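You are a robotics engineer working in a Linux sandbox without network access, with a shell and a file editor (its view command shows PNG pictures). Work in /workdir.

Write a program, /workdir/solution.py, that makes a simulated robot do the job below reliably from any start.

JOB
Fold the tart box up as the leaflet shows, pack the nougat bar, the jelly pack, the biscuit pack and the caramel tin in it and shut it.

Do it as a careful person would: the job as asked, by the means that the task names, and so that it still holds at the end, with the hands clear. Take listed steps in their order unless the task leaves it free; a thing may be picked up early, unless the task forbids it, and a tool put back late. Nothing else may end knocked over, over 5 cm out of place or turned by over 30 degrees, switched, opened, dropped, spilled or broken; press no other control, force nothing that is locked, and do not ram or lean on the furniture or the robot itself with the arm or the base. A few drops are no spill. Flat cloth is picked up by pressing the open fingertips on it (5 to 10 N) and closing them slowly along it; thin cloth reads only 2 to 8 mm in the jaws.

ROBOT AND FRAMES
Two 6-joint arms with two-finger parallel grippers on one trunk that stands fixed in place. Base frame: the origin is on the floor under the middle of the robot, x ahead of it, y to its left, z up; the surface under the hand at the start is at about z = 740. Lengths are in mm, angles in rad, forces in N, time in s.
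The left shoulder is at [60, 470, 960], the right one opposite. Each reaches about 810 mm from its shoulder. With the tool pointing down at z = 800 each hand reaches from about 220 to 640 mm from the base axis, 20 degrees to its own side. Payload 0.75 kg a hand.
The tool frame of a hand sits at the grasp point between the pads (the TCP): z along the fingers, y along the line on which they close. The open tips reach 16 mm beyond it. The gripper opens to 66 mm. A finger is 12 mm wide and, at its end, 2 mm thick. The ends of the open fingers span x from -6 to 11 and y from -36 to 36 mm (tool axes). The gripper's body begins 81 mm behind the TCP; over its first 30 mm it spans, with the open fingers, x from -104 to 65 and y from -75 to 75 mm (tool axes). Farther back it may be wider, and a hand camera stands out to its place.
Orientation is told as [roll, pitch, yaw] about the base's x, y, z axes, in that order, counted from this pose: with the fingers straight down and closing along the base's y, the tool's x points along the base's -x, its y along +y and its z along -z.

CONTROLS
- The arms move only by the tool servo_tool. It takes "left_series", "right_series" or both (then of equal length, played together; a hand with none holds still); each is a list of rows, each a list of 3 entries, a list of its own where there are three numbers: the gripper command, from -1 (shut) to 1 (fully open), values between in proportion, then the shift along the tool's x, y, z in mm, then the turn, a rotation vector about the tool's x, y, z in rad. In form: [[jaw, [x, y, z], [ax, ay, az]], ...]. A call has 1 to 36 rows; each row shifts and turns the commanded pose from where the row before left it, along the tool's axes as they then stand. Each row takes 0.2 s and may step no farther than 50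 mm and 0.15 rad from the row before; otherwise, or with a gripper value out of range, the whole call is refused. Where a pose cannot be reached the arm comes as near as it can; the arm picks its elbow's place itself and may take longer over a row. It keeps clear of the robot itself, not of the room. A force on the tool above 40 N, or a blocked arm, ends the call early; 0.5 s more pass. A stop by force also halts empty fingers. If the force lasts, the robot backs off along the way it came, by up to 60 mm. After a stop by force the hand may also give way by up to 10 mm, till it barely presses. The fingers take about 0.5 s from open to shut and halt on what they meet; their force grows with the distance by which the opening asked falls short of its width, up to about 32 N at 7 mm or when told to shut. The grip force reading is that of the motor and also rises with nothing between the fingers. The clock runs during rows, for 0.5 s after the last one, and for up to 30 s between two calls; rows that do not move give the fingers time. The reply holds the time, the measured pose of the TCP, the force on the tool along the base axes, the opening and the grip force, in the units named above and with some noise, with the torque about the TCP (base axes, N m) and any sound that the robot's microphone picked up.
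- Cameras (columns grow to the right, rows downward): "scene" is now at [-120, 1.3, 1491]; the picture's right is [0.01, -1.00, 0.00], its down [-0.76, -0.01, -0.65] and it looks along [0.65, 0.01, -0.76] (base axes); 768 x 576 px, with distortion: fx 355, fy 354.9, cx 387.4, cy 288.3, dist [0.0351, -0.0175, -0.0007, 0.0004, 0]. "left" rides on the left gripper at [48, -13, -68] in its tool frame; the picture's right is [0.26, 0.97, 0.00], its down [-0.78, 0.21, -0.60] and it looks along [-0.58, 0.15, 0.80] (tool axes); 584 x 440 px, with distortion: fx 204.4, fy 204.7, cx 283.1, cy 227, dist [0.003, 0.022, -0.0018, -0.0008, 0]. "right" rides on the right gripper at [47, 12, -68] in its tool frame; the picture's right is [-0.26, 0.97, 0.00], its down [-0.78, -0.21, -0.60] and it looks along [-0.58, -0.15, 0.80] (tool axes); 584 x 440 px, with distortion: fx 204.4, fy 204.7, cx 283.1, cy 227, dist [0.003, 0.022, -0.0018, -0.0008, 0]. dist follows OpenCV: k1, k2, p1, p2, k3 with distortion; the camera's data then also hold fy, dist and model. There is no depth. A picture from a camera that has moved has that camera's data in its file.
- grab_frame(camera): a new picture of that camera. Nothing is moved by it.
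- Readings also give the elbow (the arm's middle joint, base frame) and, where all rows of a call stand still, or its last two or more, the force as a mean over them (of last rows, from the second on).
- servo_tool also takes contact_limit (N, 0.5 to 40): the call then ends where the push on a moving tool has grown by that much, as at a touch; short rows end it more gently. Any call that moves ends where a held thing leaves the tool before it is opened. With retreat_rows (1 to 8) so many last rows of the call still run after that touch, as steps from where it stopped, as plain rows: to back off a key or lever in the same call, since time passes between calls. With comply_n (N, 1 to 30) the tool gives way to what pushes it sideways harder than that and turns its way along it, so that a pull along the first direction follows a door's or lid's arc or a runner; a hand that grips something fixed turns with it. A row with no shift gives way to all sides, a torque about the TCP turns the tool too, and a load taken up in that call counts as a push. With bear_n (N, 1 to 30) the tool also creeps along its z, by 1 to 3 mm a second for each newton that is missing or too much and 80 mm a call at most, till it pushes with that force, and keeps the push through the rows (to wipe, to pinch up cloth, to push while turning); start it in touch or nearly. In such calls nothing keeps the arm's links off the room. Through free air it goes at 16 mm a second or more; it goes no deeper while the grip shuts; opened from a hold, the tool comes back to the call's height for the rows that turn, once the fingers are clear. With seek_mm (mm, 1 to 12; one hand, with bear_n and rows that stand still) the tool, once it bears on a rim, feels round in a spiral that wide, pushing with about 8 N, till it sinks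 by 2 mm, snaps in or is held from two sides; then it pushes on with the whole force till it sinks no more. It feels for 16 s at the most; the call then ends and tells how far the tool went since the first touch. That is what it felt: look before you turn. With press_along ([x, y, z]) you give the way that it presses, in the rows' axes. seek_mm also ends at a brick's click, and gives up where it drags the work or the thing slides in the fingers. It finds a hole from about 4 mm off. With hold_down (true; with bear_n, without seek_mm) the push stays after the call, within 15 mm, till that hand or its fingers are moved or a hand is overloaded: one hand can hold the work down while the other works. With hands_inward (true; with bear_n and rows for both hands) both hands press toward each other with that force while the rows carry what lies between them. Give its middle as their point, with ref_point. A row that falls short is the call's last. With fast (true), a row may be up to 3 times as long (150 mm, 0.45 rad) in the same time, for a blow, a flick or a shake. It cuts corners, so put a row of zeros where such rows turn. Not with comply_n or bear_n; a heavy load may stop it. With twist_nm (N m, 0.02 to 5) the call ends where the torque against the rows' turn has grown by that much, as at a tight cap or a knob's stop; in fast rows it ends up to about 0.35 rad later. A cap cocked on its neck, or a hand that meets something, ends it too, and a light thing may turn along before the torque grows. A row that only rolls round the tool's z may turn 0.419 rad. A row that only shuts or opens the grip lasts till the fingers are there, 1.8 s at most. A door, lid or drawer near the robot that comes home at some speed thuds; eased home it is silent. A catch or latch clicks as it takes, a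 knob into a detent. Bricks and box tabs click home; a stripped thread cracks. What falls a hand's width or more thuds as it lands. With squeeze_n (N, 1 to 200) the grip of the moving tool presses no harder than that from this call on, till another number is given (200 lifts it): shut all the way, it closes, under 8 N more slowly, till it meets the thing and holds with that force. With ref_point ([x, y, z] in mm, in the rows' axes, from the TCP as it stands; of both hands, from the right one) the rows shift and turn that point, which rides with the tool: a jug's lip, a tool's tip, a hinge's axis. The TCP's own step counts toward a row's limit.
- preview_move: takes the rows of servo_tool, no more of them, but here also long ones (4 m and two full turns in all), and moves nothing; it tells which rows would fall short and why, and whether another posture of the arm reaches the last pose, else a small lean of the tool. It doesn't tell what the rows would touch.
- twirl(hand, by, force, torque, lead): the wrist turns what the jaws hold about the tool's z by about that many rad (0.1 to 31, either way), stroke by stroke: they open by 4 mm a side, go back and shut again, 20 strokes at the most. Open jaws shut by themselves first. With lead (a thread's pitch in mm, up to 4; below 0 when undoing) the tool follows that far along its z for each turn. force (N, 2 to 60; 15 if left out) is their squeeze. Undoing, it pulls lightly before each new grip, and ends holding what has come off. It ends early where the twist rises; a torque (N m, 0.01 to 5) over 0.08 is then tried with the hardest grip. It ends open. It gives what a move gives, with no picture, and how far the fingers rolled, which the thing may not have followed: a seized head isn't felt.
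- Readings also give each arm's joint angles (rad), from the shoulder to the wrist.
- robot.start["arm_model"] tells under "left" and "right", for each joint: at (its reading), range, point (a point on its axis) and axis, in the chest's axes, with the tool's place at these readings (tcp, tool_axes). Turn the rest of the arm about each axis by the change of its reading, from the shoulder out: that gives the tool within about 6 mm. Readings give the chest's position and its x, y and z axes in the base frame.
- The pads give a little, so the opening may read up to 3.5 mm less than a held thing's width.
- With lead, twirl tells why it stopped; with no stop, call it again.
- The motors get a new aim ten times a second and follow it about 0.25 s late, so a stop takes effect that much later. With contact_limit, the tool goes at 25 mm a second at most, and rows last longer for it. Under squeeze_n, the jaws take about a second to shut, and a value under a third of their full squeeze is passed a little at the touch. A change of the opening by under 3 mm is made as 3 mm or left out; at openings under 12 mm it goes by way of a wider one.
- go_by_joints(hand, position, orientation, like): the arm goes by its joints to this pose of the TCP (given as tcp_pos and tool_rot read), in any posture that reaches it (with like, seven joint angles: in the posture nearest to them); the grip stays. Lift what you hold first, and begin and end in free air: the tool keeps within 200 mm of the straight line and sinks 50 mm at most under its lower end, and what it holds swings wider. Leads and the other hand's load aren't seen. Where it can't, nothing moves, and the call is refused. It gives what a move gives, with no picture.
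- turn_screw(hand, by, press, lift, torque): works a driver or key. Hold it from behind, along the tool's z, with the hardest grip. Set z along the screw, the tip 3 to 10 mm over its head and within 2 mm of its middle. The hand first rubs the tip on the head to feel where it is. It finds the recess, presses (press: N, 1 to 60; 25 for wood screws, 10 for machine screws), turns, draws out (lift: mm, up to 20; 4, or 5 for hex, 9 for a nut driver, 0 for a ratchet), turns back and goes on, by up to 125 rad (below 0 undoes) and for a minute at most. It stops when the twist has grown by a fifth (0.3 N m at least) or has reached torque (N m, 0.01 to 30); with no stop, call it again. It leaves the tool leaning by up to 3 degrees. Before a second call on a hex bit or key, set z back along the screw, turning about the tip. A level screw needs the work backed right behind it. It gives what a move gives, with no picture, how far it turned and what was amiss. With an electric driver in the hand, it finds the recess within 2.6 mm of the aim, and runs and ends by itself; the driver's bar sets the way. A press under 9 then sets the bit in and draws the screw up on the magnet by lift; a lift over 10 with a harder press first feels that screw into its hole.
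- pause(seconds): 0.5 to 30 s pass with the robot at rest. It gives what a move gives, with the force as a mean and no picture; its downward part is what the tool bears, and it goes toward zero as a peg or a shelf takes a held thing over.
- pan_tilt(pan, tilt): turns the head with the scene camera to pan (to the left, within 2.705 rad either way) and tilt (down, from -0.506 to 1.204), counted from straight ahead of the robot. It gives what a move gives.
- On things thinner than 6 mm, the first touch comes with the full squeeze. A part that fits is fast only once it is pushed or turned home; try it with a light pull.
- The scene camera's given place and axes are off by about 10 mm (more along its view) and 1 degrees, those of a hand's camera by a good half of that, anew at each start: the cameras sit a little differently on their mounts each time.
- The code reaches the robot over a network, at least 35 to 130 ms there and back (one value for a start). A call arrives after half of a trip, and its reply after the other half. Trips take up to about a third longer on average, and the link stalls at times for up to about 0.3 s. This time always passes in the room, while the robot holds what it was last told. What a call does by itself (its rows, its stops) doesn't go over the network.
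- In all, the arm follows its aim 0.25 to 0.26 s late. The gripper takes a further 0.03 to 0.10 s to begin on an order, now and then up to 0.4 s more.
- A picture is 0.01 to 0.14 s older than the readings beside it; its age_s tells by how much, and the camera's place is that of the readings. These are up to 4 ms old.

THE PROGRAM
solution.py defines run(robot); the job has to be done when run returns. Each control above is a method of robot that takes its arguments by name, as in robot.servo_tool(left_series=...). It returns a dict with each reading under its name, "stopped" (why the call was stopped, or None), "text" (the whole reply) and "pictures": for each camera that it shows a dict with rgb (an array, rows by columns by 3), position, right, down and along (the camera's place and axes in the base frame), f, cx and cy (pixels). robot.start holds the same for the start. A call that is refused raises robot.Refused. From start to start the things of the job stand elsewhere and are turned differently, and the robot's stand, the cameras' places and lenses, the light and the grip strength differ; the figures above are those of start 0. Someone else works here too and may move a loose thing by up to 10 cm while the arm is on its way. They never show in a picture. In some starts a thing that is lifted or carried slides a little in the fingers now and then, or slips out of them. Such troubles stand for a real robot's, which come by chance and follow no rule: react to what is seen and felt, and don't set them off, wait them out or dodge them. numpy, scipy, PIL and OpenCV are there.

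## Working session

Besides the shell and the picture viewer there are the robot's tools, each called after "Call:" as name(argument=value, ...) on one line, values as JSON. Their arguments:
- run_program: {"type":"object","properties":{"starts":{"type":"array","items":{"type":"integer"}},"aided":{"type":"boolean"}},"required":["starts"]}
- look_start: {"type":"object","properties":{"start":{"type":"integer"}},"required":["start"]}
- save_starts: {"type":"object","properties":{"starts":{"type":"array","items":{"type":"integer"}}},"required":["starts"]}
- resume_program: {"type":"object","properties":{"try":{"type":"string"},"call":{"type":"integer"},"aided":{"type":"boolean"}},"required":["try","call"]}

Start 0 reads:
time_s: 0.0
left_tcp_pos: [380.9, 253.3, 983.3]
left_tool_rot: [0.005, 0.011, 0.0]
left_wrist_force: [-0.7, -0.6, 0.0]
left_ft_torque: [0.03, 0.0, -0.02]
left_grip_width: 66.0
left_grasp_force: 0.0
left_joint angles: [0.593, 0.127, 0.0, 1.669, 0.002, 1.358, 0.592]
left_elbow: [140.8, 415.9, 1249.9]
right_tcp_pos: [342.1, -91.2, 998.5]
right_tool_rot: [-0.011, 0.005, 0.0]
right_wrist_force: [0.1, -0.3, 0.1]
right_ft_torque: [0.01, 0.0, -0.01]
right_grip_width: 66.0
right_grasp_force: 0.2
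right_joint angles: [0.93, 0.412, 0.0, 1.203, 0.0, 1.539, 0.93]
right_elbow: [163.9, -330.1, 1211.0]
chest position: [0.1, 0.0, 960.0]
chest axes: [[1.0, 0.0, 0.0], [0.0, 1.0, 0.0], [0.0, 0.0, 1.0]]
head pan, tilt: [0.016, 0.867]
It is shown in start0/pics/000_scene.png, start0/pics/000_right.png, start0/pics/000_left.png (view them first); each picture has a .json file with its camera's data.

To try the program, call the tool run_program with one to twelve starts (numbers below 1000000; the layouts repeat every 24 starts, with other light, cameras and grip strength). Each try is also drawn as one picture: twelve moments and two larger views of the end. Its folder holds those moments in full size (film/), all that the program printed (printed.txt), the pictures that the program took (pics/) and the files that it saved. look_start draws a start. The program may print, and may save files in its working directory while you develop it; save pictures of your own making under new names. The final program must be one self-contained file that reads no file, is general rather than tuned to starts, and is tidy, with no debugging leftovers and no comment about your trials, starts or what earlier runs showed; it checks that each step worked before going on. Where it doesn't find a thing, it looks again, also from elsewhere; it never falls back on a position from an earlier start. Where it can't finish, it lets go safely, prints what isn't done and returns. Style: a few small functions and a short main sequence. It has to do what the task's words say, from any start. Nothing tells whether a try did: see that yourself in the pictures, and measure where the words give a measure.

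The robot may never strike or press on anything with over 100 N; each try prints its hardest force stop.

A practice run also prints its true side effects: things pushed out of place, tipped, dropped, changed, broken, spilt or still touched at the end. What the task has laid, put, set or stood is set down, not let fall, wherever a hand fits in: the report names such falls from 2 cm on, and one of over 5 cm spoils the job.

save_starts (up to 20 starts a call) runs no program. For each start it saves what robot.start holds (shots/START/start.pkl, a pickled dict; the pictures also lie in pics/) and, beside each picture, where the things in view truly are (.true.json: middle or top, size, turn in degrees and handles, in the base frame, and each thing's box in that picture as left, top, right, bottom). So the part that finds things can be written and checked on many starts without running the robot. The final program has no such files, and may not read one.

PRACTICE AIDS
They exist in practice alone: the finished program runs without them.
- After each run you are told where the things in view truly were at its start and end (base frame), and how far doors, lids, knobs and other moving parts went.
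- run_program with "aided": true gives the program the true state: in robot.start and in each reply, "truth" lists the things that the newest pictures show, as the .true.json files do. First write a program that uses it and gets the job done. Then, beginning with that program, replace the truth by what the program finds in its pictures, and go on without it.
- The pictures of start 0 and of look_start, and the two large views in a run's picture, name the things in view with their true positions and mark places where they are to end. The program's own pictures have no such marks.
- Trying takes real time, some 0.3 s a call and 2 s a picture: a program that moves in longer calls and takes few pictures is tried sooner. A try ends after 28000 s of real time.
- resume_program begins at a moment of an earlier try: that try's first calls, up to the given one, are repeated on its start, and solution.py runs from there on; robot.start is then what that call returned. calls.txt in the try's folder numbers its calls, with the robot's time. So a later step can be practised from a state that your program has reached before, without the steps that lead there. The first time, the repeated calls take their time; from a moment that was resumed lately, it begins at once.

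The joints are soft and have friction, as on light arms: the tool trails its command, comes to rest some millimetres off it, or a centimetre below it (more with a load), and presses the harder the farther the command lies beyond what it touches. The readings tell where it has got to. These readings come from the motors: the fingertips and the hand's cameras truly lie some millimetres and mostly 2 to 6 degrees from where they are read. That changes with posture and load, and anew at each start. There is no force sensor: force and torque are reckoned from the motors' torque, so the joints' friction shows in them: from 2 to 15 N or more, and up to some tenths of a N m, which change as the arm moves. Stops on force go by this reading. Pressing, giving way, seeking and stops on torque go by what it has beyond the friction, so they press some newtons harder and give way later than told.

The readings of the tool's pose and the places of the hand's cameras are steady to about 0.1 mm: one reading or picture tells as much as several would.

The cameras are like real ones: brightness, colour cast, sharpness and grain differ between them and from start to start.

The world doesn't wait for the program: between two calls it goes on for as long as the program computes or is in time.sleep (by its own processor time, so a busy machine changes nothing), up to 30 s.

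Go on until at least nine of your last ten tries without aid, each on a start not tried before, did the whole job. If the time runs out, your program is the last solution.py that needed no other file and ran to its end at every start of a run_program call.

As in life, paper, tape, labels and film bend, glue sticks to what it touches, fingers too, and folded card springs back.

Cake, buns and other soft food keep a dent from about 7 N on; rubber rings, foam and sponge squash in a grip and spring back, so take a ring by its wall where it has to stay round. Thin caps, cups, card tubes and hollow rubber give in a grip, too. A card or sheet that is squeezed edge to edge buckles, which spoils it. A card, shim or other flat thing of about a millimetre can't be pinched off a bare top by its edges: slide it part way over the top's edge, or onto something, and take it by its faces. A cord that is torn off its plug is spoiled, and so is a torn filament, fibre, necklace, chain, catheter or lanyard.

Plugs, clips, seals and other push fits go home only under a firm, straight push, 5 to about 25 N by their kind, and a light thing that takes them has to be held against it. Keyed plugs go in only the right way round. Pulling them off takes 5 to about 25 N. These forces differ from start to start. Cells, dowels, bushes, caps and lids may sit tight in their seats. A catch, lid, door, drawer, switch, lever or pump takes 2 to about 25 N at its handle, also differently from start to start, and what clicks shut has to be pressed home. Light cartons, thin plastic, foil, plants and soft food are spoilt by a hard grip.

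```bash
cd /workdir; ls -laR . | head -50; cat start0/pics/*.json; nproc; free -g; python3 -c "import cv2, scipy, numpy; print(cv2.__version__, scipy.__version__, numpy.__version__)"; pip list 2>/dev/null
```

```text
.:
total 16
drwxr-xr-x  4 agent agent 4096 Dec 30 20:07 .
drwxr-xr-x 22 root  root  4096 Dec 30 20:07 ..
drwxr-xr-x  2 agent agent 4096 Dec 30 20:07 pics
drwxr-xr-x  3 agent agent 4096 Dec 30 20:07 start0

./pics:
total 8
drwxr-xr-x 2 agent agent 4096 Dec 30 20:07 .
drwxr-xr-x 4 agent agent 4096 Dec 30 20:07 ..

./start0:
total 12
drwxr-xr-x 3 agent agent 4096 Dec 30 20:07 .
drwxr-xr-x 4 agent agent 4096 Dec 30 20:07 ..
drwxr-xr-x 2 agent agent 4096 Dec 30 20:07 pics

./start0/pics:
total 1464
drwxr-xr-x 2 agent agent   4096 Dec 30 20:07 .
drwxr-xr-x 3 agent agent   4096 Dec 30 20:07 ..
-rw-r--r-- 1 agent agent    272 Jan  1  1970 000_left.json
-rw-r--r-- 1 agent agent 389804 Jan  1  1970 000_left.png
-rw-r--r-- 1 agent agent    275 Jan  1  1970 000_right.json
-rw-r--r-- 1 agent agent 426027 Jan  1  1970 000_right.png
-rw-r--r-- 1 agent agent    273 Jan  1  1970 000_scene.json
-rw-r--r-- 1 agent agent 654597 Jan  1  1970 000_scene.png
{"position": [333.8, 240.2, 1051.5], "right": [-0.2556, 0.9667, 0.0074], "down": [0.7815, 0.202, 0.5902], "along": [0.5691, 0.1568, -0.8071], "f": 204.4, "cx": 283.1, "cy": 227.0, "fy": 204.7, "dist": [0.003, 0.022, -0.0018, -0.0008, 0], "model": "radial", "age_s": 0.022}{"position": [294.9, -78.3, 1065.7], "right": [0.2562, 0.9665, -0.0112], "down": [0.7788, -0.1995, 0.5948], "along": [0.5726, -0.1611, -0.8038], "f": 204.4, "cx": 283.1, "cy": 227.0, "fy": 204.7, "dist": [0.003, 0.022, -0.0018, -0.0008, 0], "model": "radial", "age_s": 0.036}{"position": [-120.0, 1.3, 1491.0], "right": [0.015, -0.9999, 0.0], "down": [-0.7627, -0.0114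, -0.6467], "along": [0.6466, 0.0097, -0.7627], "f": 355.0, "cx": 387.4, "cy": 288.3, "fy": 354.9, "dist": [0.0351, -0.0175, -0.0007, 0.0004, 0], "model": "radial", "age_s": 0.025}2
               total        used        free      shared  buff/cache   available
Mem:               3           0           3           0           0           3
Swap:              0           0           0
4.12.0 1.16.1 2.3.5
```

View /workdir/start0/pics/000_scene.png

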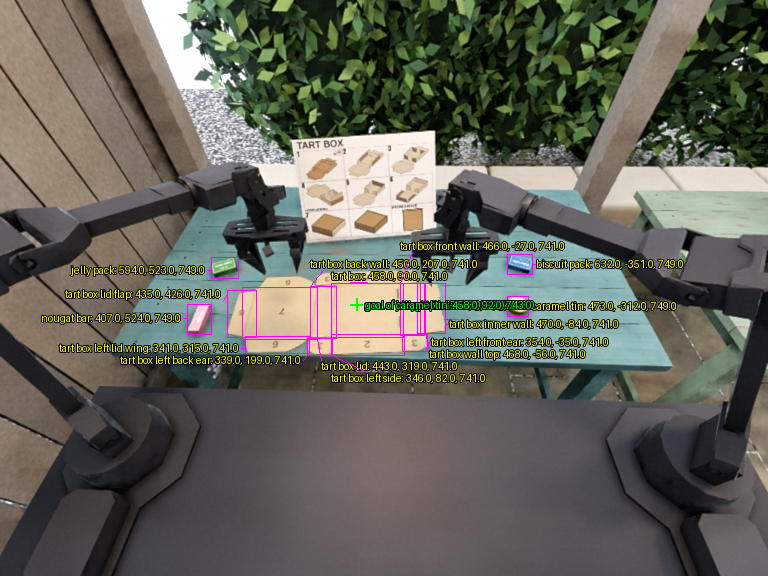

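View /workdir/start0/pics/000_right.png

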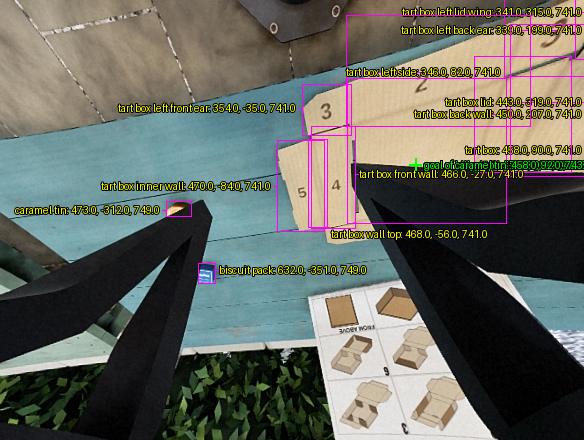

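View /workdir/start0/pics/000_left.png

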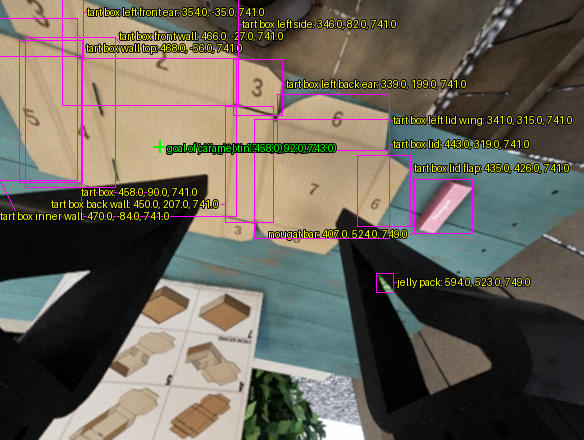

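Call:
save_starts(starts=[0,1,2,3,4,5,6,7,8,9,10,11])

```text
shots/0: start.pkl, pics/000_scene.true.json, pics/000_right.true.json, pics/000_left.true.json
shots/1: start.pkl, pics/000_scene.true.json, pics/000_right.true.json, pics/000_left.true.json
shots/2: start.pkl, pics/000_scene.true.json, pics/000_right.true.json, pics/000_left.true.json
shots/3: start.pkl, pics/000_scene.true.json, pics/000_right.true.json, pics/000_left.true.json
shots/4: start.pkl, pics/000_scene.true.json, pics/000_right.true.json, pics/000_left.true.json
shots/5: start.pkl, pics/000_scene.true.json, pics/000_right.true.json, pics/000_left.true.json
shots/6: start.pkl, pics/000_scene.true.json, pics/000_right.true.json, pics/000_left.true.json
shots/7: start.pkl, pics/000_scene.true.json, pics/000_right.true.json, pics/000_left.true.json
shots/8: start.pkl, pics/000_scene.true.json, pics/000_right.true.json, pics/000_left.true.json
shots/9: start.pkl, pics/000_scene.true.json, pics/000_right.true.json, pics/000_left.true.json
shots/10: start.pkl, pics/000_scene.true.json, pics/000_right.true.json, pics/000_left.true.json
shots/11: start.pkl, pics/000_scene.true.json, pics/000_right.true.json, pics/000_left.true.json
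```

Call:
look_start(start=1)

```text
time_s: 0.0
left_tcp_pos: [311.7, 167.8, 1051.0]
left_tool_rot: [0.01, 0.007, 0.0]
left_wrist_force: [0.2, -0.2, 0.3]
left_ft_torque: [0.02, 0.03, 0.0]
left_grip_width: 66.0
left_grasp_force: 0.0
left_joint angles: [0.876, 0.122, 0.0, 1.447, 0.0, 1.585, 0.874]
left_elbow: [121.0, 396.0, 1249.9]
right_tcp_pos: [273.5, -97.1, 1069.3]
right_tool_rot: [-0.009, 0.003, 0.0]
right_wrist_force: [0.9, -0.2, 0.3]
right_ft_torque: [-0.04, 0.03, -0.01]
right_grip_width: 66.0
right_grasp_force: 0.1
right_joint angles: [1.052, 0.255, 0.0, 1.203, 0.0, 1.693, 1.051]
right_elbow: [125.9, -354.0, 1235.0]
chest position: [-0.1, -0.0, 960.0]
chest axes: [[1.0, 0.0, 0.0], [0.0, 1.0, 0.0], [0.0, 0.0, 1.0]]
head pan, tilt: [-0.094, 0.756]
pictures: runs/002_start1/pics/000_scene.png, runs/002_start1/pics/000_right.png, runs/002_start1/pics/000_left.png
```

```bash
cd /workdir; cat shots/0/pics/000_scene.true.json; echo; cat shots/1/pics/000_scene.true.json; python3 -c "
import pickle
d=pickle.load(open('shots/0/start.pkl','rb'))
for k,v in d.items():
    if k!='pictures': print(k,':',v)
for k,v in d['pictures'].items():
    print(k,{a:(b if a!='rgb' else b.shape) for a,b in v.items()})
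"
```

```text
{"time_s": 0.0, "things": [{"name": "tart box", "centre": [458.0, 90.0, 741.0], "size": [173.0, 183.0, 3.0], "yaw": 4.0, "tilt": 0, "foot_top_z": [740.0, 743.0], "box": [331, 283, 403, 337]}, {"name": "nougat bar", "centre": [407.0, 524.0, 749.0], "size": [85.0, 28.0, 18.0], "yaw": -177.0, "tilt": 0, "foot_top_z": [740.0, 758.0], "box": [187, 304, 211, 334]}, {"name": "tart box inside", "top": [458.0, 92.0, 743.0], "size": [146.0, 146.0], "yaw": 4.0}, {"name": "jelly pack", "centre": [594.0, 523.0, 749.0], "size": [65.0, 45.0, 18.0], "yaw": -63.0, "tilt": 0, "foot_top_z": [740.0, 758.0], "box": [211, 257, 238, 278]}, {"name": "biscuit pack", "centre": [632.0, -351.0, 749.0], "size": [62.0, 48.0, 18.0], "yaw": 68.0, "tilt": 0, "foot_top_z": [740.0, 758.0], "box": [507, 254, 532, 274]}, {"name": "caramel tin", "centre": [473.0, -312.0, 749.0], "size": [51.0, 51.0, 18.0], "yaw": 2.0, "tilt": 0, "foot_top_z": [740.0, 758.0], "box": [507, 296, 528, 316]}, {"name": "tart box left back ear", "centre": [339.0, 199.0, 741.0], "handles": [[347.0, 222.0, 741.0]], "moves": "turns", "axis": [1.0, 0.07, 0.0], "pivot": [340.0, 170.0, 741.0], "now": 0.0, "shut_open": [90.0, 0.0], "box": [307, 338, 332, 355]}, {"name": "tart box left lid wing", "centre": [341.0, 315.0, 741.0], "handles": [[325.0, 326.0, 741.0]], "moves": "turns", "axis": [-0.07, 1.0, 0.0], "pivot": [361.0, 313.0, 741.0], "now": 0.0, "shut_open": [90.0, 0.0], "box": [245, 336, 309, 353]}, {"name": "tart box back wall", "centre": [450.0, 207.0, 741.0], "moves": "turns", "axis": [1.0, 0.07, 0.0], "pivot": [452.0, 181.0, 741.0], "now": -0.0, "shut_open": [90.0, 0.0], "box": [310, 286, 336, 338]}, {"name": "tart box lid", "centre": [443.0, 319.0, 741.0], "moves": "turns", "axis": [1.0, 0.07, 0.0], "pivot": [449.0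, 232.0, 741.0], "now": 0.0, "shut_open": [90.0, 0.0], "box": [242, 287, 317, 339]}, {"name": "tart box left front ear", "centre": [354.0, -35.0, 741.0], "handles": [[366.0, -57.0, 741.0]], "moves": "turns", "axis": [-1.0, -0.07, 0.0], "pivot": [352.0, -6.0, 741.0], "now": -0.0, "shut_open": [90.0, 0.0], "box": [402, 334, 427, 351]}, {"name": "tart box inner wall", "centre": [470.0, -84.0, 741.0], "handles": [[471.0, -101.0, 741.0]], "moves": "turns", "axis": [-1.0, -0.07, 0.0], "pivot": [468.0, -59.0, 741.0], "now": 0.0, "shut_open": [90.0, 0.0], "box": [420, 283, 445, 333]}, {"name": "tart box wall top", "centre": [468.0, -56.0, 741.0], "moves": "turns", "axis": [-1.0, -0.07, 0.0], "pivot": [468.0, -52.0, 741.0], "now": -0.0, "shut_open": [90.0, 0.0], "box": [417, 283, 425, 333]}, {"name": "tart box front wall", "centre": [466.0, -27.0, 741.0], "moves": "turns", "axis": [-1.0, -0.07, 0.0], "pivot": [464.0, -1.0, 741.0], "now": -0.0, "shut_open": [90.0, 0.0], "box": [400, 283, 424, 335]}, {"name": "tart box left side", "centre": [346.0, 82.0, 741.0], "moves": "turns", "axis": [-0.07, 1.0, 0.0], "pivot": [372.0, 84.0, 741.0], "now": 0.0, "shut_open": [90.0, 0.0], "box": [331, 334, 404, 355]}, {"name": "tart box lid flap", "centre": [435.0, 426.0, 741.0], "handles": [[434.0, 440.0, 741.0]], "moves": "turns", "axis": [1.0, 0.07, 0.0], "pivot": [437.0, 405.0, 741.0], "now": 0.0, "shut_open": [90.0, 0.0], "box": [227, 290, 256, 337]}]}
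{"time_s": 0.0, "things": [{"name": "tart box", "centre": [408.0, -85.0, 741.0], "size": [173.0, 183.0, 3.0], "yaw": 36.0, "tilt": 0, "foot_top_z": [740.0, 743.0], "box": [351, 323, 440, 398]}, {"name": "nougat bar", "centre": [368.0, 412.0, 749.0], "size": [85.0, 28.0, 18.0], "yaw": -174.0, "tilt": 0, "foot_top_z": [740.0, 758.0], "box": [198, 371, 217, 405]}, {"name": "tart box inside", "top": [407.0, -84.0, 743.0], "size": [146.0, 146.0], "yaw": 36.0}, {"name": "jelly pack", "centre": [507.0, 488.0, 749.0], "size": [65.0, 45.0, 18.0], "yaw": -146.0, "tilt": 0, "foot_top_z": [740.0, 758.0], "box": [182, 334, 207, 359]}, {"name": "biscuit pack", "centre": [373.0, -444.0, 749.0], "size": [62.0, 48.0, 18.0], "yaw": 171.0, "tilt": 0, "foot_top_z": [740.0, 758.0], "box": [511, 343, 535, 365]}, {"name": "caramel tin", "centre": [277.0, -291.0, 749.0], "size": [51.0, 51.0, 18.0], "yaw": 119.0, "tilt": 0, "foot_top_z": [740.0, 758.0], "box": [470, 380, 492, 401]}, {"name": "tart box right lid wing", "centre": [353.0, 163.0, 741.0], "handles": [[359.0, 181.0, 741.0]], "moves": "turns", "axis": [0.59, -0.81, 0.0], "pivot": [339.0, 148.0, 741.0], "now": 0.0, "shut_open": [90.0, 0.0], "box": [281, 367, 336, 407]}, {"name": "tart box lid", "centre": [273.0, 100.0, 741.0], "moves": "turns", "axis": [0.81, 0.59, 0.0], "pivot": [324.0, 30.0, 741.0], "now": -0.0, "shut_open": [90.0, 0.0], "box": [281, 368, 377, 436]}, {"name": "tart box lid flap", "centre": [210.0, 187.0, 741.0], "handles": [[202.0, 198.0, 741.0]], "moves": "turns", "axis": [0.81, 0.59, 0.0], "pivot": [222.0, 170.0, 741.0], "now": 0.0, "shut_open": [90.0, 0.0], "box": [269, 410, 300, 439]}, {"name": "tart box left back ear", "centre": [249.0, -57.0, 741.0], "handles": [[244.0, -33.0, 741.0]], "moves": "turns", "axis":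 [0.81, 0.59, 0.0], "pivot": [265.0, -80.0, 741.0], "now": 0.0, "shut_open": [90.0, 0.0], "box": [378, 398, 408, 424]}, {"name": "tart box left side", "centre": [317.0, -151.0, 741.0], "moves": "turns", "axis": [-0.59, 0.81, 0.0], "pivot": [338.0, -136.0, 741.0], "now": 0.0, "shut_open": [90.0, 0.0], "box": [394, 358, 454, 412]}, {"name": "tart box right back ear", "centre": [430.0, 75.0, 741.0], "handles": [[413.0, 90.0, 741.0]], "moves": "turns", "axis": [0.81, 0.59, 0.0], "pivot": [447.0, 52.0, 741.0], "now": 0.0, "shut_open": [90.0, 0.0], "box": [328, 345, 352, 367]}, {"name": "tart box back wall", "centre": [339.0, 10.0, 741.0], "moves": "turns", "axis": [0.81, 0.59, 0.0], "pivot": [354.0, -11.0, 741.0], "now": -0.0, "shut_open": [90.0, 0.0], "box": [337, 356, 393, 411]}, {"name": "tart box left lid wing", "centre": [188.0, 43.0, 741.0], "handles": [[169.0, 44.0, 741.0]], "moves": "turns", "axis": [-0.59, 0.81, 0.0], "pivot": [207.0, 52.0, 741.0], "now": 0.0, "shut_open": [90.0, 0.0], "box": [356, 412, 377, 429]}, {"name": "tart box left front ear", "centre": [386.0, -246.0, 741.0], "handles": [[408.0, -258.0, 741.0]], "moves": "turns", "axis": [-0.81, -0.59, 0.0], "pivot": [368.0, -223.0, 741.0], "now": -0.0, "shut_open": [90.0, 0.0], "box": [440, 347, 463, 369]}, {"name": "tart box front wall", "centre": [477.0, -180.0, 741.0], "moves": "turns", "axis": [-0.81, -0.59, 0.0], "pivot": [462.0, -159.0, 741.0], "now": -0.0, "shut_open": [90.0, 0.0], "box": [398, 314, 452, 357]}]}stopped : None
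text : time_s: 0.0
left_tcp_pos: [380.9, 253.3, 983.3]
left_tool_rot: [0.005, 0.011, 0.0]
left_wrist_force: [-0.7, -0.6, 0.0]
left_ft_torque: [0.03, 0.0, -0.02]
left_grip_width: 66.0
left_grasp_force: 0.0
left_joint angles: [0.593, 0.127, 0.0, 1.669, 0.002, 1.358, 0.592]
left_elbow: [140.8, 415.9, 1249.9]
right_tcp_pos: [342.1, -91.2, 998.5]
right_tool_rot: [-0.011, 0.005, 0.0]
right_wrist_force: [0.1, -0.3, 0.1]
right_ft_torque: [0.01, 0.0, -0.01]
right_grip_width: 66.0
right_grasp_force: 0.2
right_joint angles: [0.93, 0.412, 0.0, 1.203, 0.0, 1.539, 0.93]
right_elbow: [163.9, -330.1, 1211.0]
chest position: [0.1, 0.0, 960.0]
chest axes: [[1.0, 0.0, 0.0], [0.0, 1.0, 0.0], [0.0, 0.0, 1.0]]
head pan, tilt: [0.016, 0.867]
time_s : 0.0
left_tcp_pos : [380.9, 253.3, 983.3]
left_tool_rot : [0.005, 0.011, 0.0]
left_wrist_force : [-0.7, -0.6, 0.0]
left_ft_torque : [0.03, 0.0, -0.02]
left_grip_width : 66.0
left_grasp_force : 0.0
left_joint angles : [0.593, 0.127, 0.0, 1.669, 0.002, 1.358, 0.592]
left_elbow : [140.8, 415.9, 1249.9]
right_tcp_pos : [342.1, -91.2, 998.5]
right_tool_rot : [-0.011, 0.005, 0.0]
right_wrist_force : [0.1, -0.3, 0.1]
right_ft_torque : [0.01, 0.0, -0.01]
right_grip_width : 66.0
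right_grasp_force : 0.2
right_joint angles : [0.93, 0.412, 0.0, 1.203, 0.0, 1.539, 0.93]
right_elbow : [163.9, -330.1, 1211.0]
chest position : [0.1, 0.0, 960.0]
chest axes : [[1.0, 0.0, 0.0], [0.0, 1.0, 0.0], [0.0, 0.0, 1.0]]
head pan, tilt : [0.016, 0.867]
arm_model : {'left': {'at': [0.59324, 0.12741, 0.0, 1.66871, 0.00192, 1.35769, 0.59184], 'range': [[-3.05433, 3.05433], [-1.81514, 1.22173], [0.0, 0.0], [0.03491, 3.10669], [-3.05433, 3.05433], [-1.8326, 2.19911], [-3.05433, 3.05433]], 'point': [[60.0, 470.0, -48.0], [60.0, 470.0, 0.0], [60.0, 470.0, 0.0], [140.6, 415.7, 290.0], [302.2, 306.7, 245.3], [383.1, 252.2, 223.0], [381.9, 252.8, 118.2]], 'axis': [[0.0, 0.0, -1.0], [0.559, 0.8292, 0.0], [0.0, 0.0, 0.0], [0.559, 0.8292, 0.0], [-0.8082, 0.5449, 0.2235], [0.5587, 0.8294, -0.0019], [0.0113, -0.0053, 0.9999]], 'slides': [False, False, False, False, False, False, False], 'tcp': [380.9, 253.3, 23.2], 'tool_axes': [[-0.9999, 0.0001, 0.0105], [0.0002, 1.0, 0.0053], [-0.0105, 0.0053, -0.9999]]}, 'right': {'at': [0.93096, 0.4119, 0.0, 1.20201, -0.00087, 1.53955, 0.93009], 'range': [[-3.05433, 3.05433], [-1.81514, 1.22173], [0.0, 0.0], [0.03491, 3.10669], [-3.05433, 3.05433], [-1.8326, 2.19911], [-3.05433, 3.05433]], 'point': [[60.0, -470.0, -48.1], [60.0, -470.0, 0.0], [60.0, -470.0, 0.0], [164.3, -329.9, 251.1], [283.6, -169.6, 242.5], [343.2, -89.5, 238.1], [342.6, -90.5, 133.4]], 'axis': [[0.0, 0.0, 1.0], [-0.8022, 0.5971, 0.0], [0.0, 0.0, 0.0], [-0.8022, 0.5971, 0.0], [0.5965, 0.8014, -0.0431], [-0.8022, 0.5971, -0.0008], [-0.0064, -0.0099, -0.9999]], 'slides': [False, False, False, False, False, False, False], 'tcp': [342.0, -91.4, 38.4], 'tool_axes': [[-1.0, -0.0001, 0.0056], [-0.0001, 1.0, -0.0099], [-0.0056, -0.0099, -0.9999]]}}
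scene {'position': array([-1.200e+02,  1.300e+00,  1.491e+03]), 'right': array([ 0.015 , -0.9999,  0.    ]), 'down': array([-0.7627, -0.0114, -0.6467]), 'along': array([ 0.6466,  0.0097, -0.7627]), 'f': 355.0, 'cx': 387.4, 'cy': 288.3, 'fy': 354.9, 'dist': array([ 0.0351, -0.0175, -0.0007,  0.0004,  0.    ]), 'model': 'radial', 'age_s': 0.025, 'rgb': (576, 768, 3)}
right {'position': array([ 294.9,  -78.3, 1065.7]), 'right': array([ 0.2562,  0.9665, -0.0112]), 'down': array([ 0.7788, -0.1995,  0.5948]), 'along': array([ 0.5726, -0.1611, -0.8038]), 'f': 204.4, 'cx': 283.1, 'cy': 227.0, 'fy': 204.7, 'dist': array([ 0.003 ,  0.022 , -0.0018, -0.0008,  0.    ]), 'model': 'radial', 'age_s': 0.036, 'rgb': (440, 584, 3)}
left {'position': array([ 333.8,  240.2, 1051.5]), 'right': array([-0.2556,  0.9667,  0.0074]), 'down': array([0.7815, 0.202 , 0.5902]), 'along': array([ 0.5691,  0.1568, -0.8071]), 'f': 204.4, 'cx': 283.1, 'cy': 227.0, 'fy': 204.7, 'dist': array([ 0.003 ,  0.022 , -0.0018, -0.0008,  0.    ]), 'model': 'radial', 'age_s': 0.022, 'rgb': (440, 584, 3)}
```

View /workdir/runs/002_start1/pics/000_scene.png

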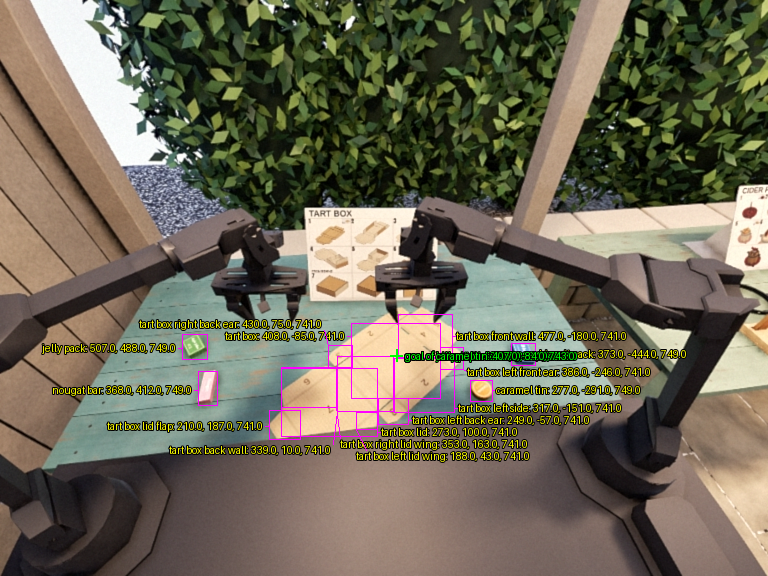

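Call:
save_starts(starts=[12,13,14,15,16,17,18,19,20,21,22,23,24,25,26,48])

```text
shots/12: start.pkl, pics/000_scene.true.json, pics/000_right.true.json, pics/000_left.true.json
shots/13: start.pkl, pics/000_scene.true.json, pics/000_right.true.json, pics/000_left.true.json
shots/14: start.pkl, pics/000_scene.true.json, pics/000_right.true.json, pics/000_left.true.json
shots/15: start.pkl, pics/000_scene.true.json, pics/000_right.true.json, pics/000_left.true.json
shots/16: start.pkl, pics/000_scene.true.json, pics/000_right.true.json, pics/000_left.true.json
shots/17: start.pkl, pics/000_scene.true.json, pics/000_right.true.json, pics/000_left.true.json
shots/18: start.pkl, pics/000_scene.true.json, pics/000_right.true.json, pics/000_left.true.json
shots/19: start.pkl, pics/000_scene.true.json, pics/000_right.true.json, pics/000_left.true.json
shots/20: start.pkl, pics/000_scene.true.json, pics/000_right.true.json, pics/000_left.true.json
shots/21: start.pkl, pics/000_scene.true.json, pics/000_right.true.json, pics/000_left.true.json
shots/22: start.pkl, pics/000_scene.true.json, pics/000_right.true.json, pics/000_left.true.json
shots/23: start.pkl, pics/000_scene.true.json, pics/000_right.true.json, pics/000_left.true.json
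shots/24: start.pkl, pics/000_scene.true.json, pics/000_right.true.json, pics/000_left.true.json
shots/25: start.pkl, pics/000_scene.true.json, pics/000_right.true.json, pics/000_left.true.json
shots/26: start.pkl, pics/000_scene.true.json, pics/000_right.true.json, pics/000_left.true.json
shots/48: start.pkl, pics/000_scene.true.json, pics/000_right.true.json, pics/000_left.true.json
```

```bash
cd /workdir; mkdir -p dev view; cat > dev/sheet.py <<'E'
import pickle, json, numpy as np, cv2, sys
rows=[]
for s in list(range(27))+[48]:
    t=json.load(open(f'shots/{s}/pics/000_scene.true.json'))
    d={x['name']:x for x in t['things']}
    st=pickle.load(open(f'shots/{s}/start.pkl','rb'))
    def f(n):
        if n not in d: return '--'
        x=d[n]; return f"{x['centre'][0]:.0f},{x['centre'][1]:.0f},{x['centre'][2]:.0f} y{x['yaw']:.0f} s{x['size']}"
    print(s,'box',f('tart box'),'|',f('nougat bar'),'|',f('jelly pack'),'|',f('biscuit pack'),'|',f('caramel tin'), [n for n in d if not n.startswith('tart') and n not in('nougat bar','jelly pack','biscuit pack','caramel tin')], st['head pan, tilt'])
for k in range(2):
    ims=[]
    for s in range(12*k,12*k+12):
        st=pickle.load(open(f'shots/{s}/start.pkl','rb'))
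        im=st['pictures']['scene']['rgb'][100:480,100:680,::-1].copy()
        cv2.putText(im,str(s),(5,25),0,0.9,(0,0,255),2)
        ims.append(im)
    cv2.imwrite(f'view/sheet{k}.png',np.vstack([np.hstack(ims[i*3:i*3+3]) for i in range(4)]))
E
python3 dev/sheet.py
```

```text
0 box 458,90,741 y4 s[173.0, 183.0, 3.0] | 407,524,749 y-177 s[85.0, 28.0, 18.0] | 594,523,749 y-63 s[65.0, 45.0, 18.0] | 632,-351,749 y68 s[62.0, 48.0, 18.0] | 473,-312,749 y2 s[51.0, 51.0, 18.0] [] [0.016, 0.867]
1 box 408,-85,741 y36 s[173.0, 183.0, 3.0] | 368,412,749 y-174 s[85.0, 28.0, 18.0] | 507,488,749 y-146 s[65.0, 45.0, 18.0] | 373,-444,749 y171 s[62.0, 48.0, 18.0] | 277,-291,749 y119 s[51.0, 51.0, 18.0] [] [-0.094, 0.756]
2 box 452,146,741 y163 s[173.0, 183.0, 3.0] | 346,442,749 y-114 s[85.0, 28.0, 18.0] | 517,403,749 y106 s[65.0, 45.0, 18.0] | 440,-291,749 y-106 s[62.0, 48.0, 18.0] | 543,-436,749 y107 s[51.0, 51.0, 18.0] [] [0.073, 1.133]
3 box 469,-102,741 y23 s[173.0, 183.0, 3.0] | 428,348,749 y-46 s[85.0, 28.0, 18.0] | 639,118,749 y105 s[65.0, 45.0, 18.0] | 348,-394,749 y114 s[62.0, 48.0, 18.0] | 661,-319,749 y-85 s[51.0, 51.0, 18.0] [] [-0.161, 0.75]
4 box 409,-28,741 y17 s[173.0, 183.0, 3.0] | 403,474,749 y122 s[85.0, 28.0, 18.0] | 504,400,749 y-31 s[65.0, 45.0, 18.0] | 449,-349,749 y43 s[62.0, 48.0, 18.0] | 296,-332,749 y-113 s[51.0, 51.0, 18.0] [] [-0.009, 0.988]
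5 box 444,1,741 y-166 s[173.0, 183.0, 3.0] | 320,274,749 y-121 s[85.0, 28.0, 18.0] | 499,262,749 y6 s[65.0, 45.0, 18.0] | 505,-462,749 y-2 s[62.0, 48.0, 18.0] | 343,-436,749 y125 s[51.0, 51.0, 18.0] [] [-0.119, 1.038]
6 box 479,-74,741 y15 s[173.0, 183.0, 3.0] | 313,328,749 y-83 s[85.0, 28.0, 18.0] | 400,358,749 y-10 s[65.0, 45.0, 18.0] | 451,-483,749 y154 s[62.0, 48.0, 18.0] | 445,-345,749 y5 s[51.0, 51.0, 18.0] [] [-0.202, 1.005]
7 box 447,-69,741 y164 s[173.0, 183.0, 3.0] | 514,347,749 y-58 s[85.0, 28.0, 18.0] | 620,321,749 y-109 s[65.0, 45.0, 18.0] | 566,-494,749 y-79 s[62.0, 48.0, 18.0] | 367,-515,749 y131 s[51.0, 51.0, 18.0] [] [-0.14, 0.688]
8 box 411,-15,741 y179 s[173.0, 183.0, 3.0] | 474,265,749 y162 s[85.0, 28.0, 18.0] | 404,405,749 y-178 s[65.0, 45.0, 18.0] | 661,-417,749 y159 s[62.0, 48.0, 18.0] | 392,-438,749 y29 s[51.0, 51.0, 18.0] [] [-0.141, 0.869]
9 box 457,70,741 y-174 s[173.0, 183.0, 3.0] | 357,340,749 y-63 s[85.0, 28.0, 18.0] | 605,298,749 y22 s[65.0, 45.0, 18.0] | 369,-336,749 y100 s[62.0, 48.0, 18.0] | 543,-415,749 y-26 s[51.0, 51.0, 18.0] [] [0.093, 1.014]
10 box 451,57,741 y174 s[173.0, 183.0, 3.0] | 430,361,749 y-80 s[85.0, 28.0, 18.0] | 586,295,749 y179 s[65.0, 45.0, 18.0] | 676,-292,749 y-151 s[62.0, 48.0, 18.0] | 402,-385,749 y-108 s[51.0, 51.0, 18.0] [] [0.0, 0.962]
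11 box 364,1,741 y-150 s[173.0, 183.0, 3.0] | 649,242,749 y-46 s[85.0, 28.0, 18.0] | 344,315,749 y61 s[65.0, 45.0, 18.0] | 291,-323,749 y0 s[62.0, 48.0, 18.0] | 387,-412,749 y-37 s[51.0, 51.0, 18.0] [] [-0.028, 0.932]
12 box 474,25,741 y-168 s[173.0, 183.0, 3.0] | 396,262,749 y-151 s[85.0, 28.0, 18.0] | 547,360,749 y169 s[65.0, 45.0, 18.0] | 669,-408,749 y-169 s[62.0, 48.0, 18.0] | 523,-454,749 y134 s[51.0, 51.0, 18.0] [] [0.075, 0.791]
13 box 424,20,741 y-156 s[173.0, 183.0, 3.0] | 274,447,749 y-116 s[85.0, 28.0, 18.0] | 390,443,749 y121 s[65.0, 45.0, 18.0] | 442,-425,749 y91 s[62.0, 48.0, 18.0] | 296,-276,749 y-14 s[51.0, 51.0, 18.0] [] [0.098, 0.873]
14 box 488,29,741 y162 s[173.0, 183.0, 3.0] | 406,351,749 y85 s[85.0, 28.0, 18.0] | 526,427,749 y-123 s[65.0, 45.0, 18.0] | 336,-389,749 y98 s[62.0, 48.0, 18.0] | 503,-398,749 y138 s[51.0, 51.0, 18.0] [] [-0.079, 0.86]
15 box 456,55,741 y-11 s[173.0, 183.0, 3.0] | 504,494,749 y70 s[85.0, 28.0, 18.0] | 686,372,749 y-26 s[65.0, 45.0, 18.0] | 635,-263,749 y-104 s[62.0, 48.0, 18.0] | 536,-326,749 y-154 s[51.0, 51.0, 18.0] [] [0.003, 0.822]
16 box 389,23,741 y153 s[173.0, 183.0, 3.0] | 311,297,749 y-179 s[85.0, 28.0, 18.0] | 449,378,749 y36 s[65.0, 45.0, 18.0] | 497,-487,749 y60 s[62.0, 48.0, 18.0] | 501,-366,749 y-164 s[51.0, 51.0, 18.0] [] [-0.021, 0.878]
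17 box 436,80,741 y152 s[173.0, 183.0, 3.0] | 411,443,749 y115 s[85.0, 28.0, 18.0] | 498,456,749 y-27 s[65.0, 45.0, 18.0] | 439,-395,749 y-100 s[62.0, 48.0, 18.0] | 547,-472,749 y115 s[51.0, 51.0, 18.0] [] [-0.01, 0.796]
18 box 426,71,741 y166 s[173.0, 183.0, 3.0] | 325,316,749 y51 s[85.0, 28.0, 18.0] | 565,393,749 y167 s[65.0, 45.0, 18.0] | 725,-263,749 y156 s[62.0, 48.0, 18.0] | 425,-392,749 y75 s[51.0, 51.0, 18.0] [] [0.068, 0.81]
19 box 470,46,741 y-1 s[173.0, 183.0, 3.0] | 563,490,749 y-50 s[85.0, 28.0, 18.0] | 452,492,749 y114 s[65.0, 45.0, 18.0] | 479,-322,749 y-164 s[62.0, 48.0, 18.0] | 675,-399,749 y127 s[51.0, 51.0, 18.0] [] [0.115, 0.815]
20 box 360,37,741 y-157 s[173.0, 183.0, 3.0] | 408,453,749 y-163 s[85.0, 28.0, 18.0] | 594,347,749 y95 s[65.0, 45.0, 18.0] | 686,-253,749 y-45 s[62.0, 48.0, 18.0] | 451,-390,749 y131 s[51.0, 51.0, 18.0] [] [-0.017, 0.99]
21 box 459,6,741 y-170 s[173.0, 183.0, 3.0] | 436,375,749 y-77 s[85.0, 28.0, 18.0] | 598,345,749 y-168 s[65.0, 45.0, 18.0] | 491,-494,749 y-168 s[62.0, 48.0, 18.0] | 323,-387,749 y152 s[51.0, 51.0, 18.0] [] [-0.138, 1.038]
22 box 443,106,741 y155 s[173.0, 183.0, 3.0] | 430,373,749 y167 s[85.0, 28.0, 18.0] | 609,369,749 y-142 s[65.0, 45.0, 18.0] | 474,-460,749 y1 s[62.0, 48.0, 18.0] | 524,-278,749 y-152 s[51.0, 51.0, 18.0] [] [-0.126, 1.012]
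23 box 449,-7,741 y-160 s[173.0, 183.0, 3.0] | 569,300,749 y36 s[85.0, 28.0, 18.0] | 440,415,749 y-175 s[65.0, 45.0, 18.0] | 419,-392,749 y-25 s[62.0, 48.0, 18.0] | 580,-477,749 y119 s[51.0, 51.0, 18.0] [] [-0.089, 0.934]
24 box 458,90,741 y4 s[173.0, 183.0, 3.0] | 407,524,749 y-177 s[85.0, 28.0, 18.0] | 594,523,749 y-63 s[65.0, 45.0, 18.0] | 632,-351,749 y68 s[62.0, 48.0, 18.0] | 473,-312,749 y2 s[51.0, 51.0, 18.0] [] [0.148, 1.0]
25 box 408,-85,741 y36 s[173.0, 183.0, 3.0] | 368,412,749 y-174 s[85.0, 28.0, 18.0] | 507,488,749 y-146 s[65.0, 45.0, 18.0] | 373,-444,749 y171 s[62.0, 48.0, 18.0] | 277,-291,749 y119 s[51.0, 51.0, 18.0] [] [0.059, 0.81]
26 box 452,146,741 y163 s[173.0, 183.0, 3.0] | 346,442,749 y-114 s[85.0, 28.0, 18.0] | 517,403,749 y106 s[65.0, 45.0, 18.0] | 440,-291,749 y-106 s[62.0, 48.0, 18.0] | 543,-436,749 y107 s[51.0, 51.0, 18.0] [] [0.0, 1.07]
48 box 458,90,741 y4 s[173.0, 183.0, 3.0] | 407,524,749 y-177 s[85.0, 28.0, 18.0] | 594,523,749 y-63 s[65.0, 45.0, 18.0] | 632,-351,749 y68 s[62.0, 48.0, 18.0] | 473,-312,749 y2 s[51.0, 51.0, 18.0] [] [0.25, 0.761]
```

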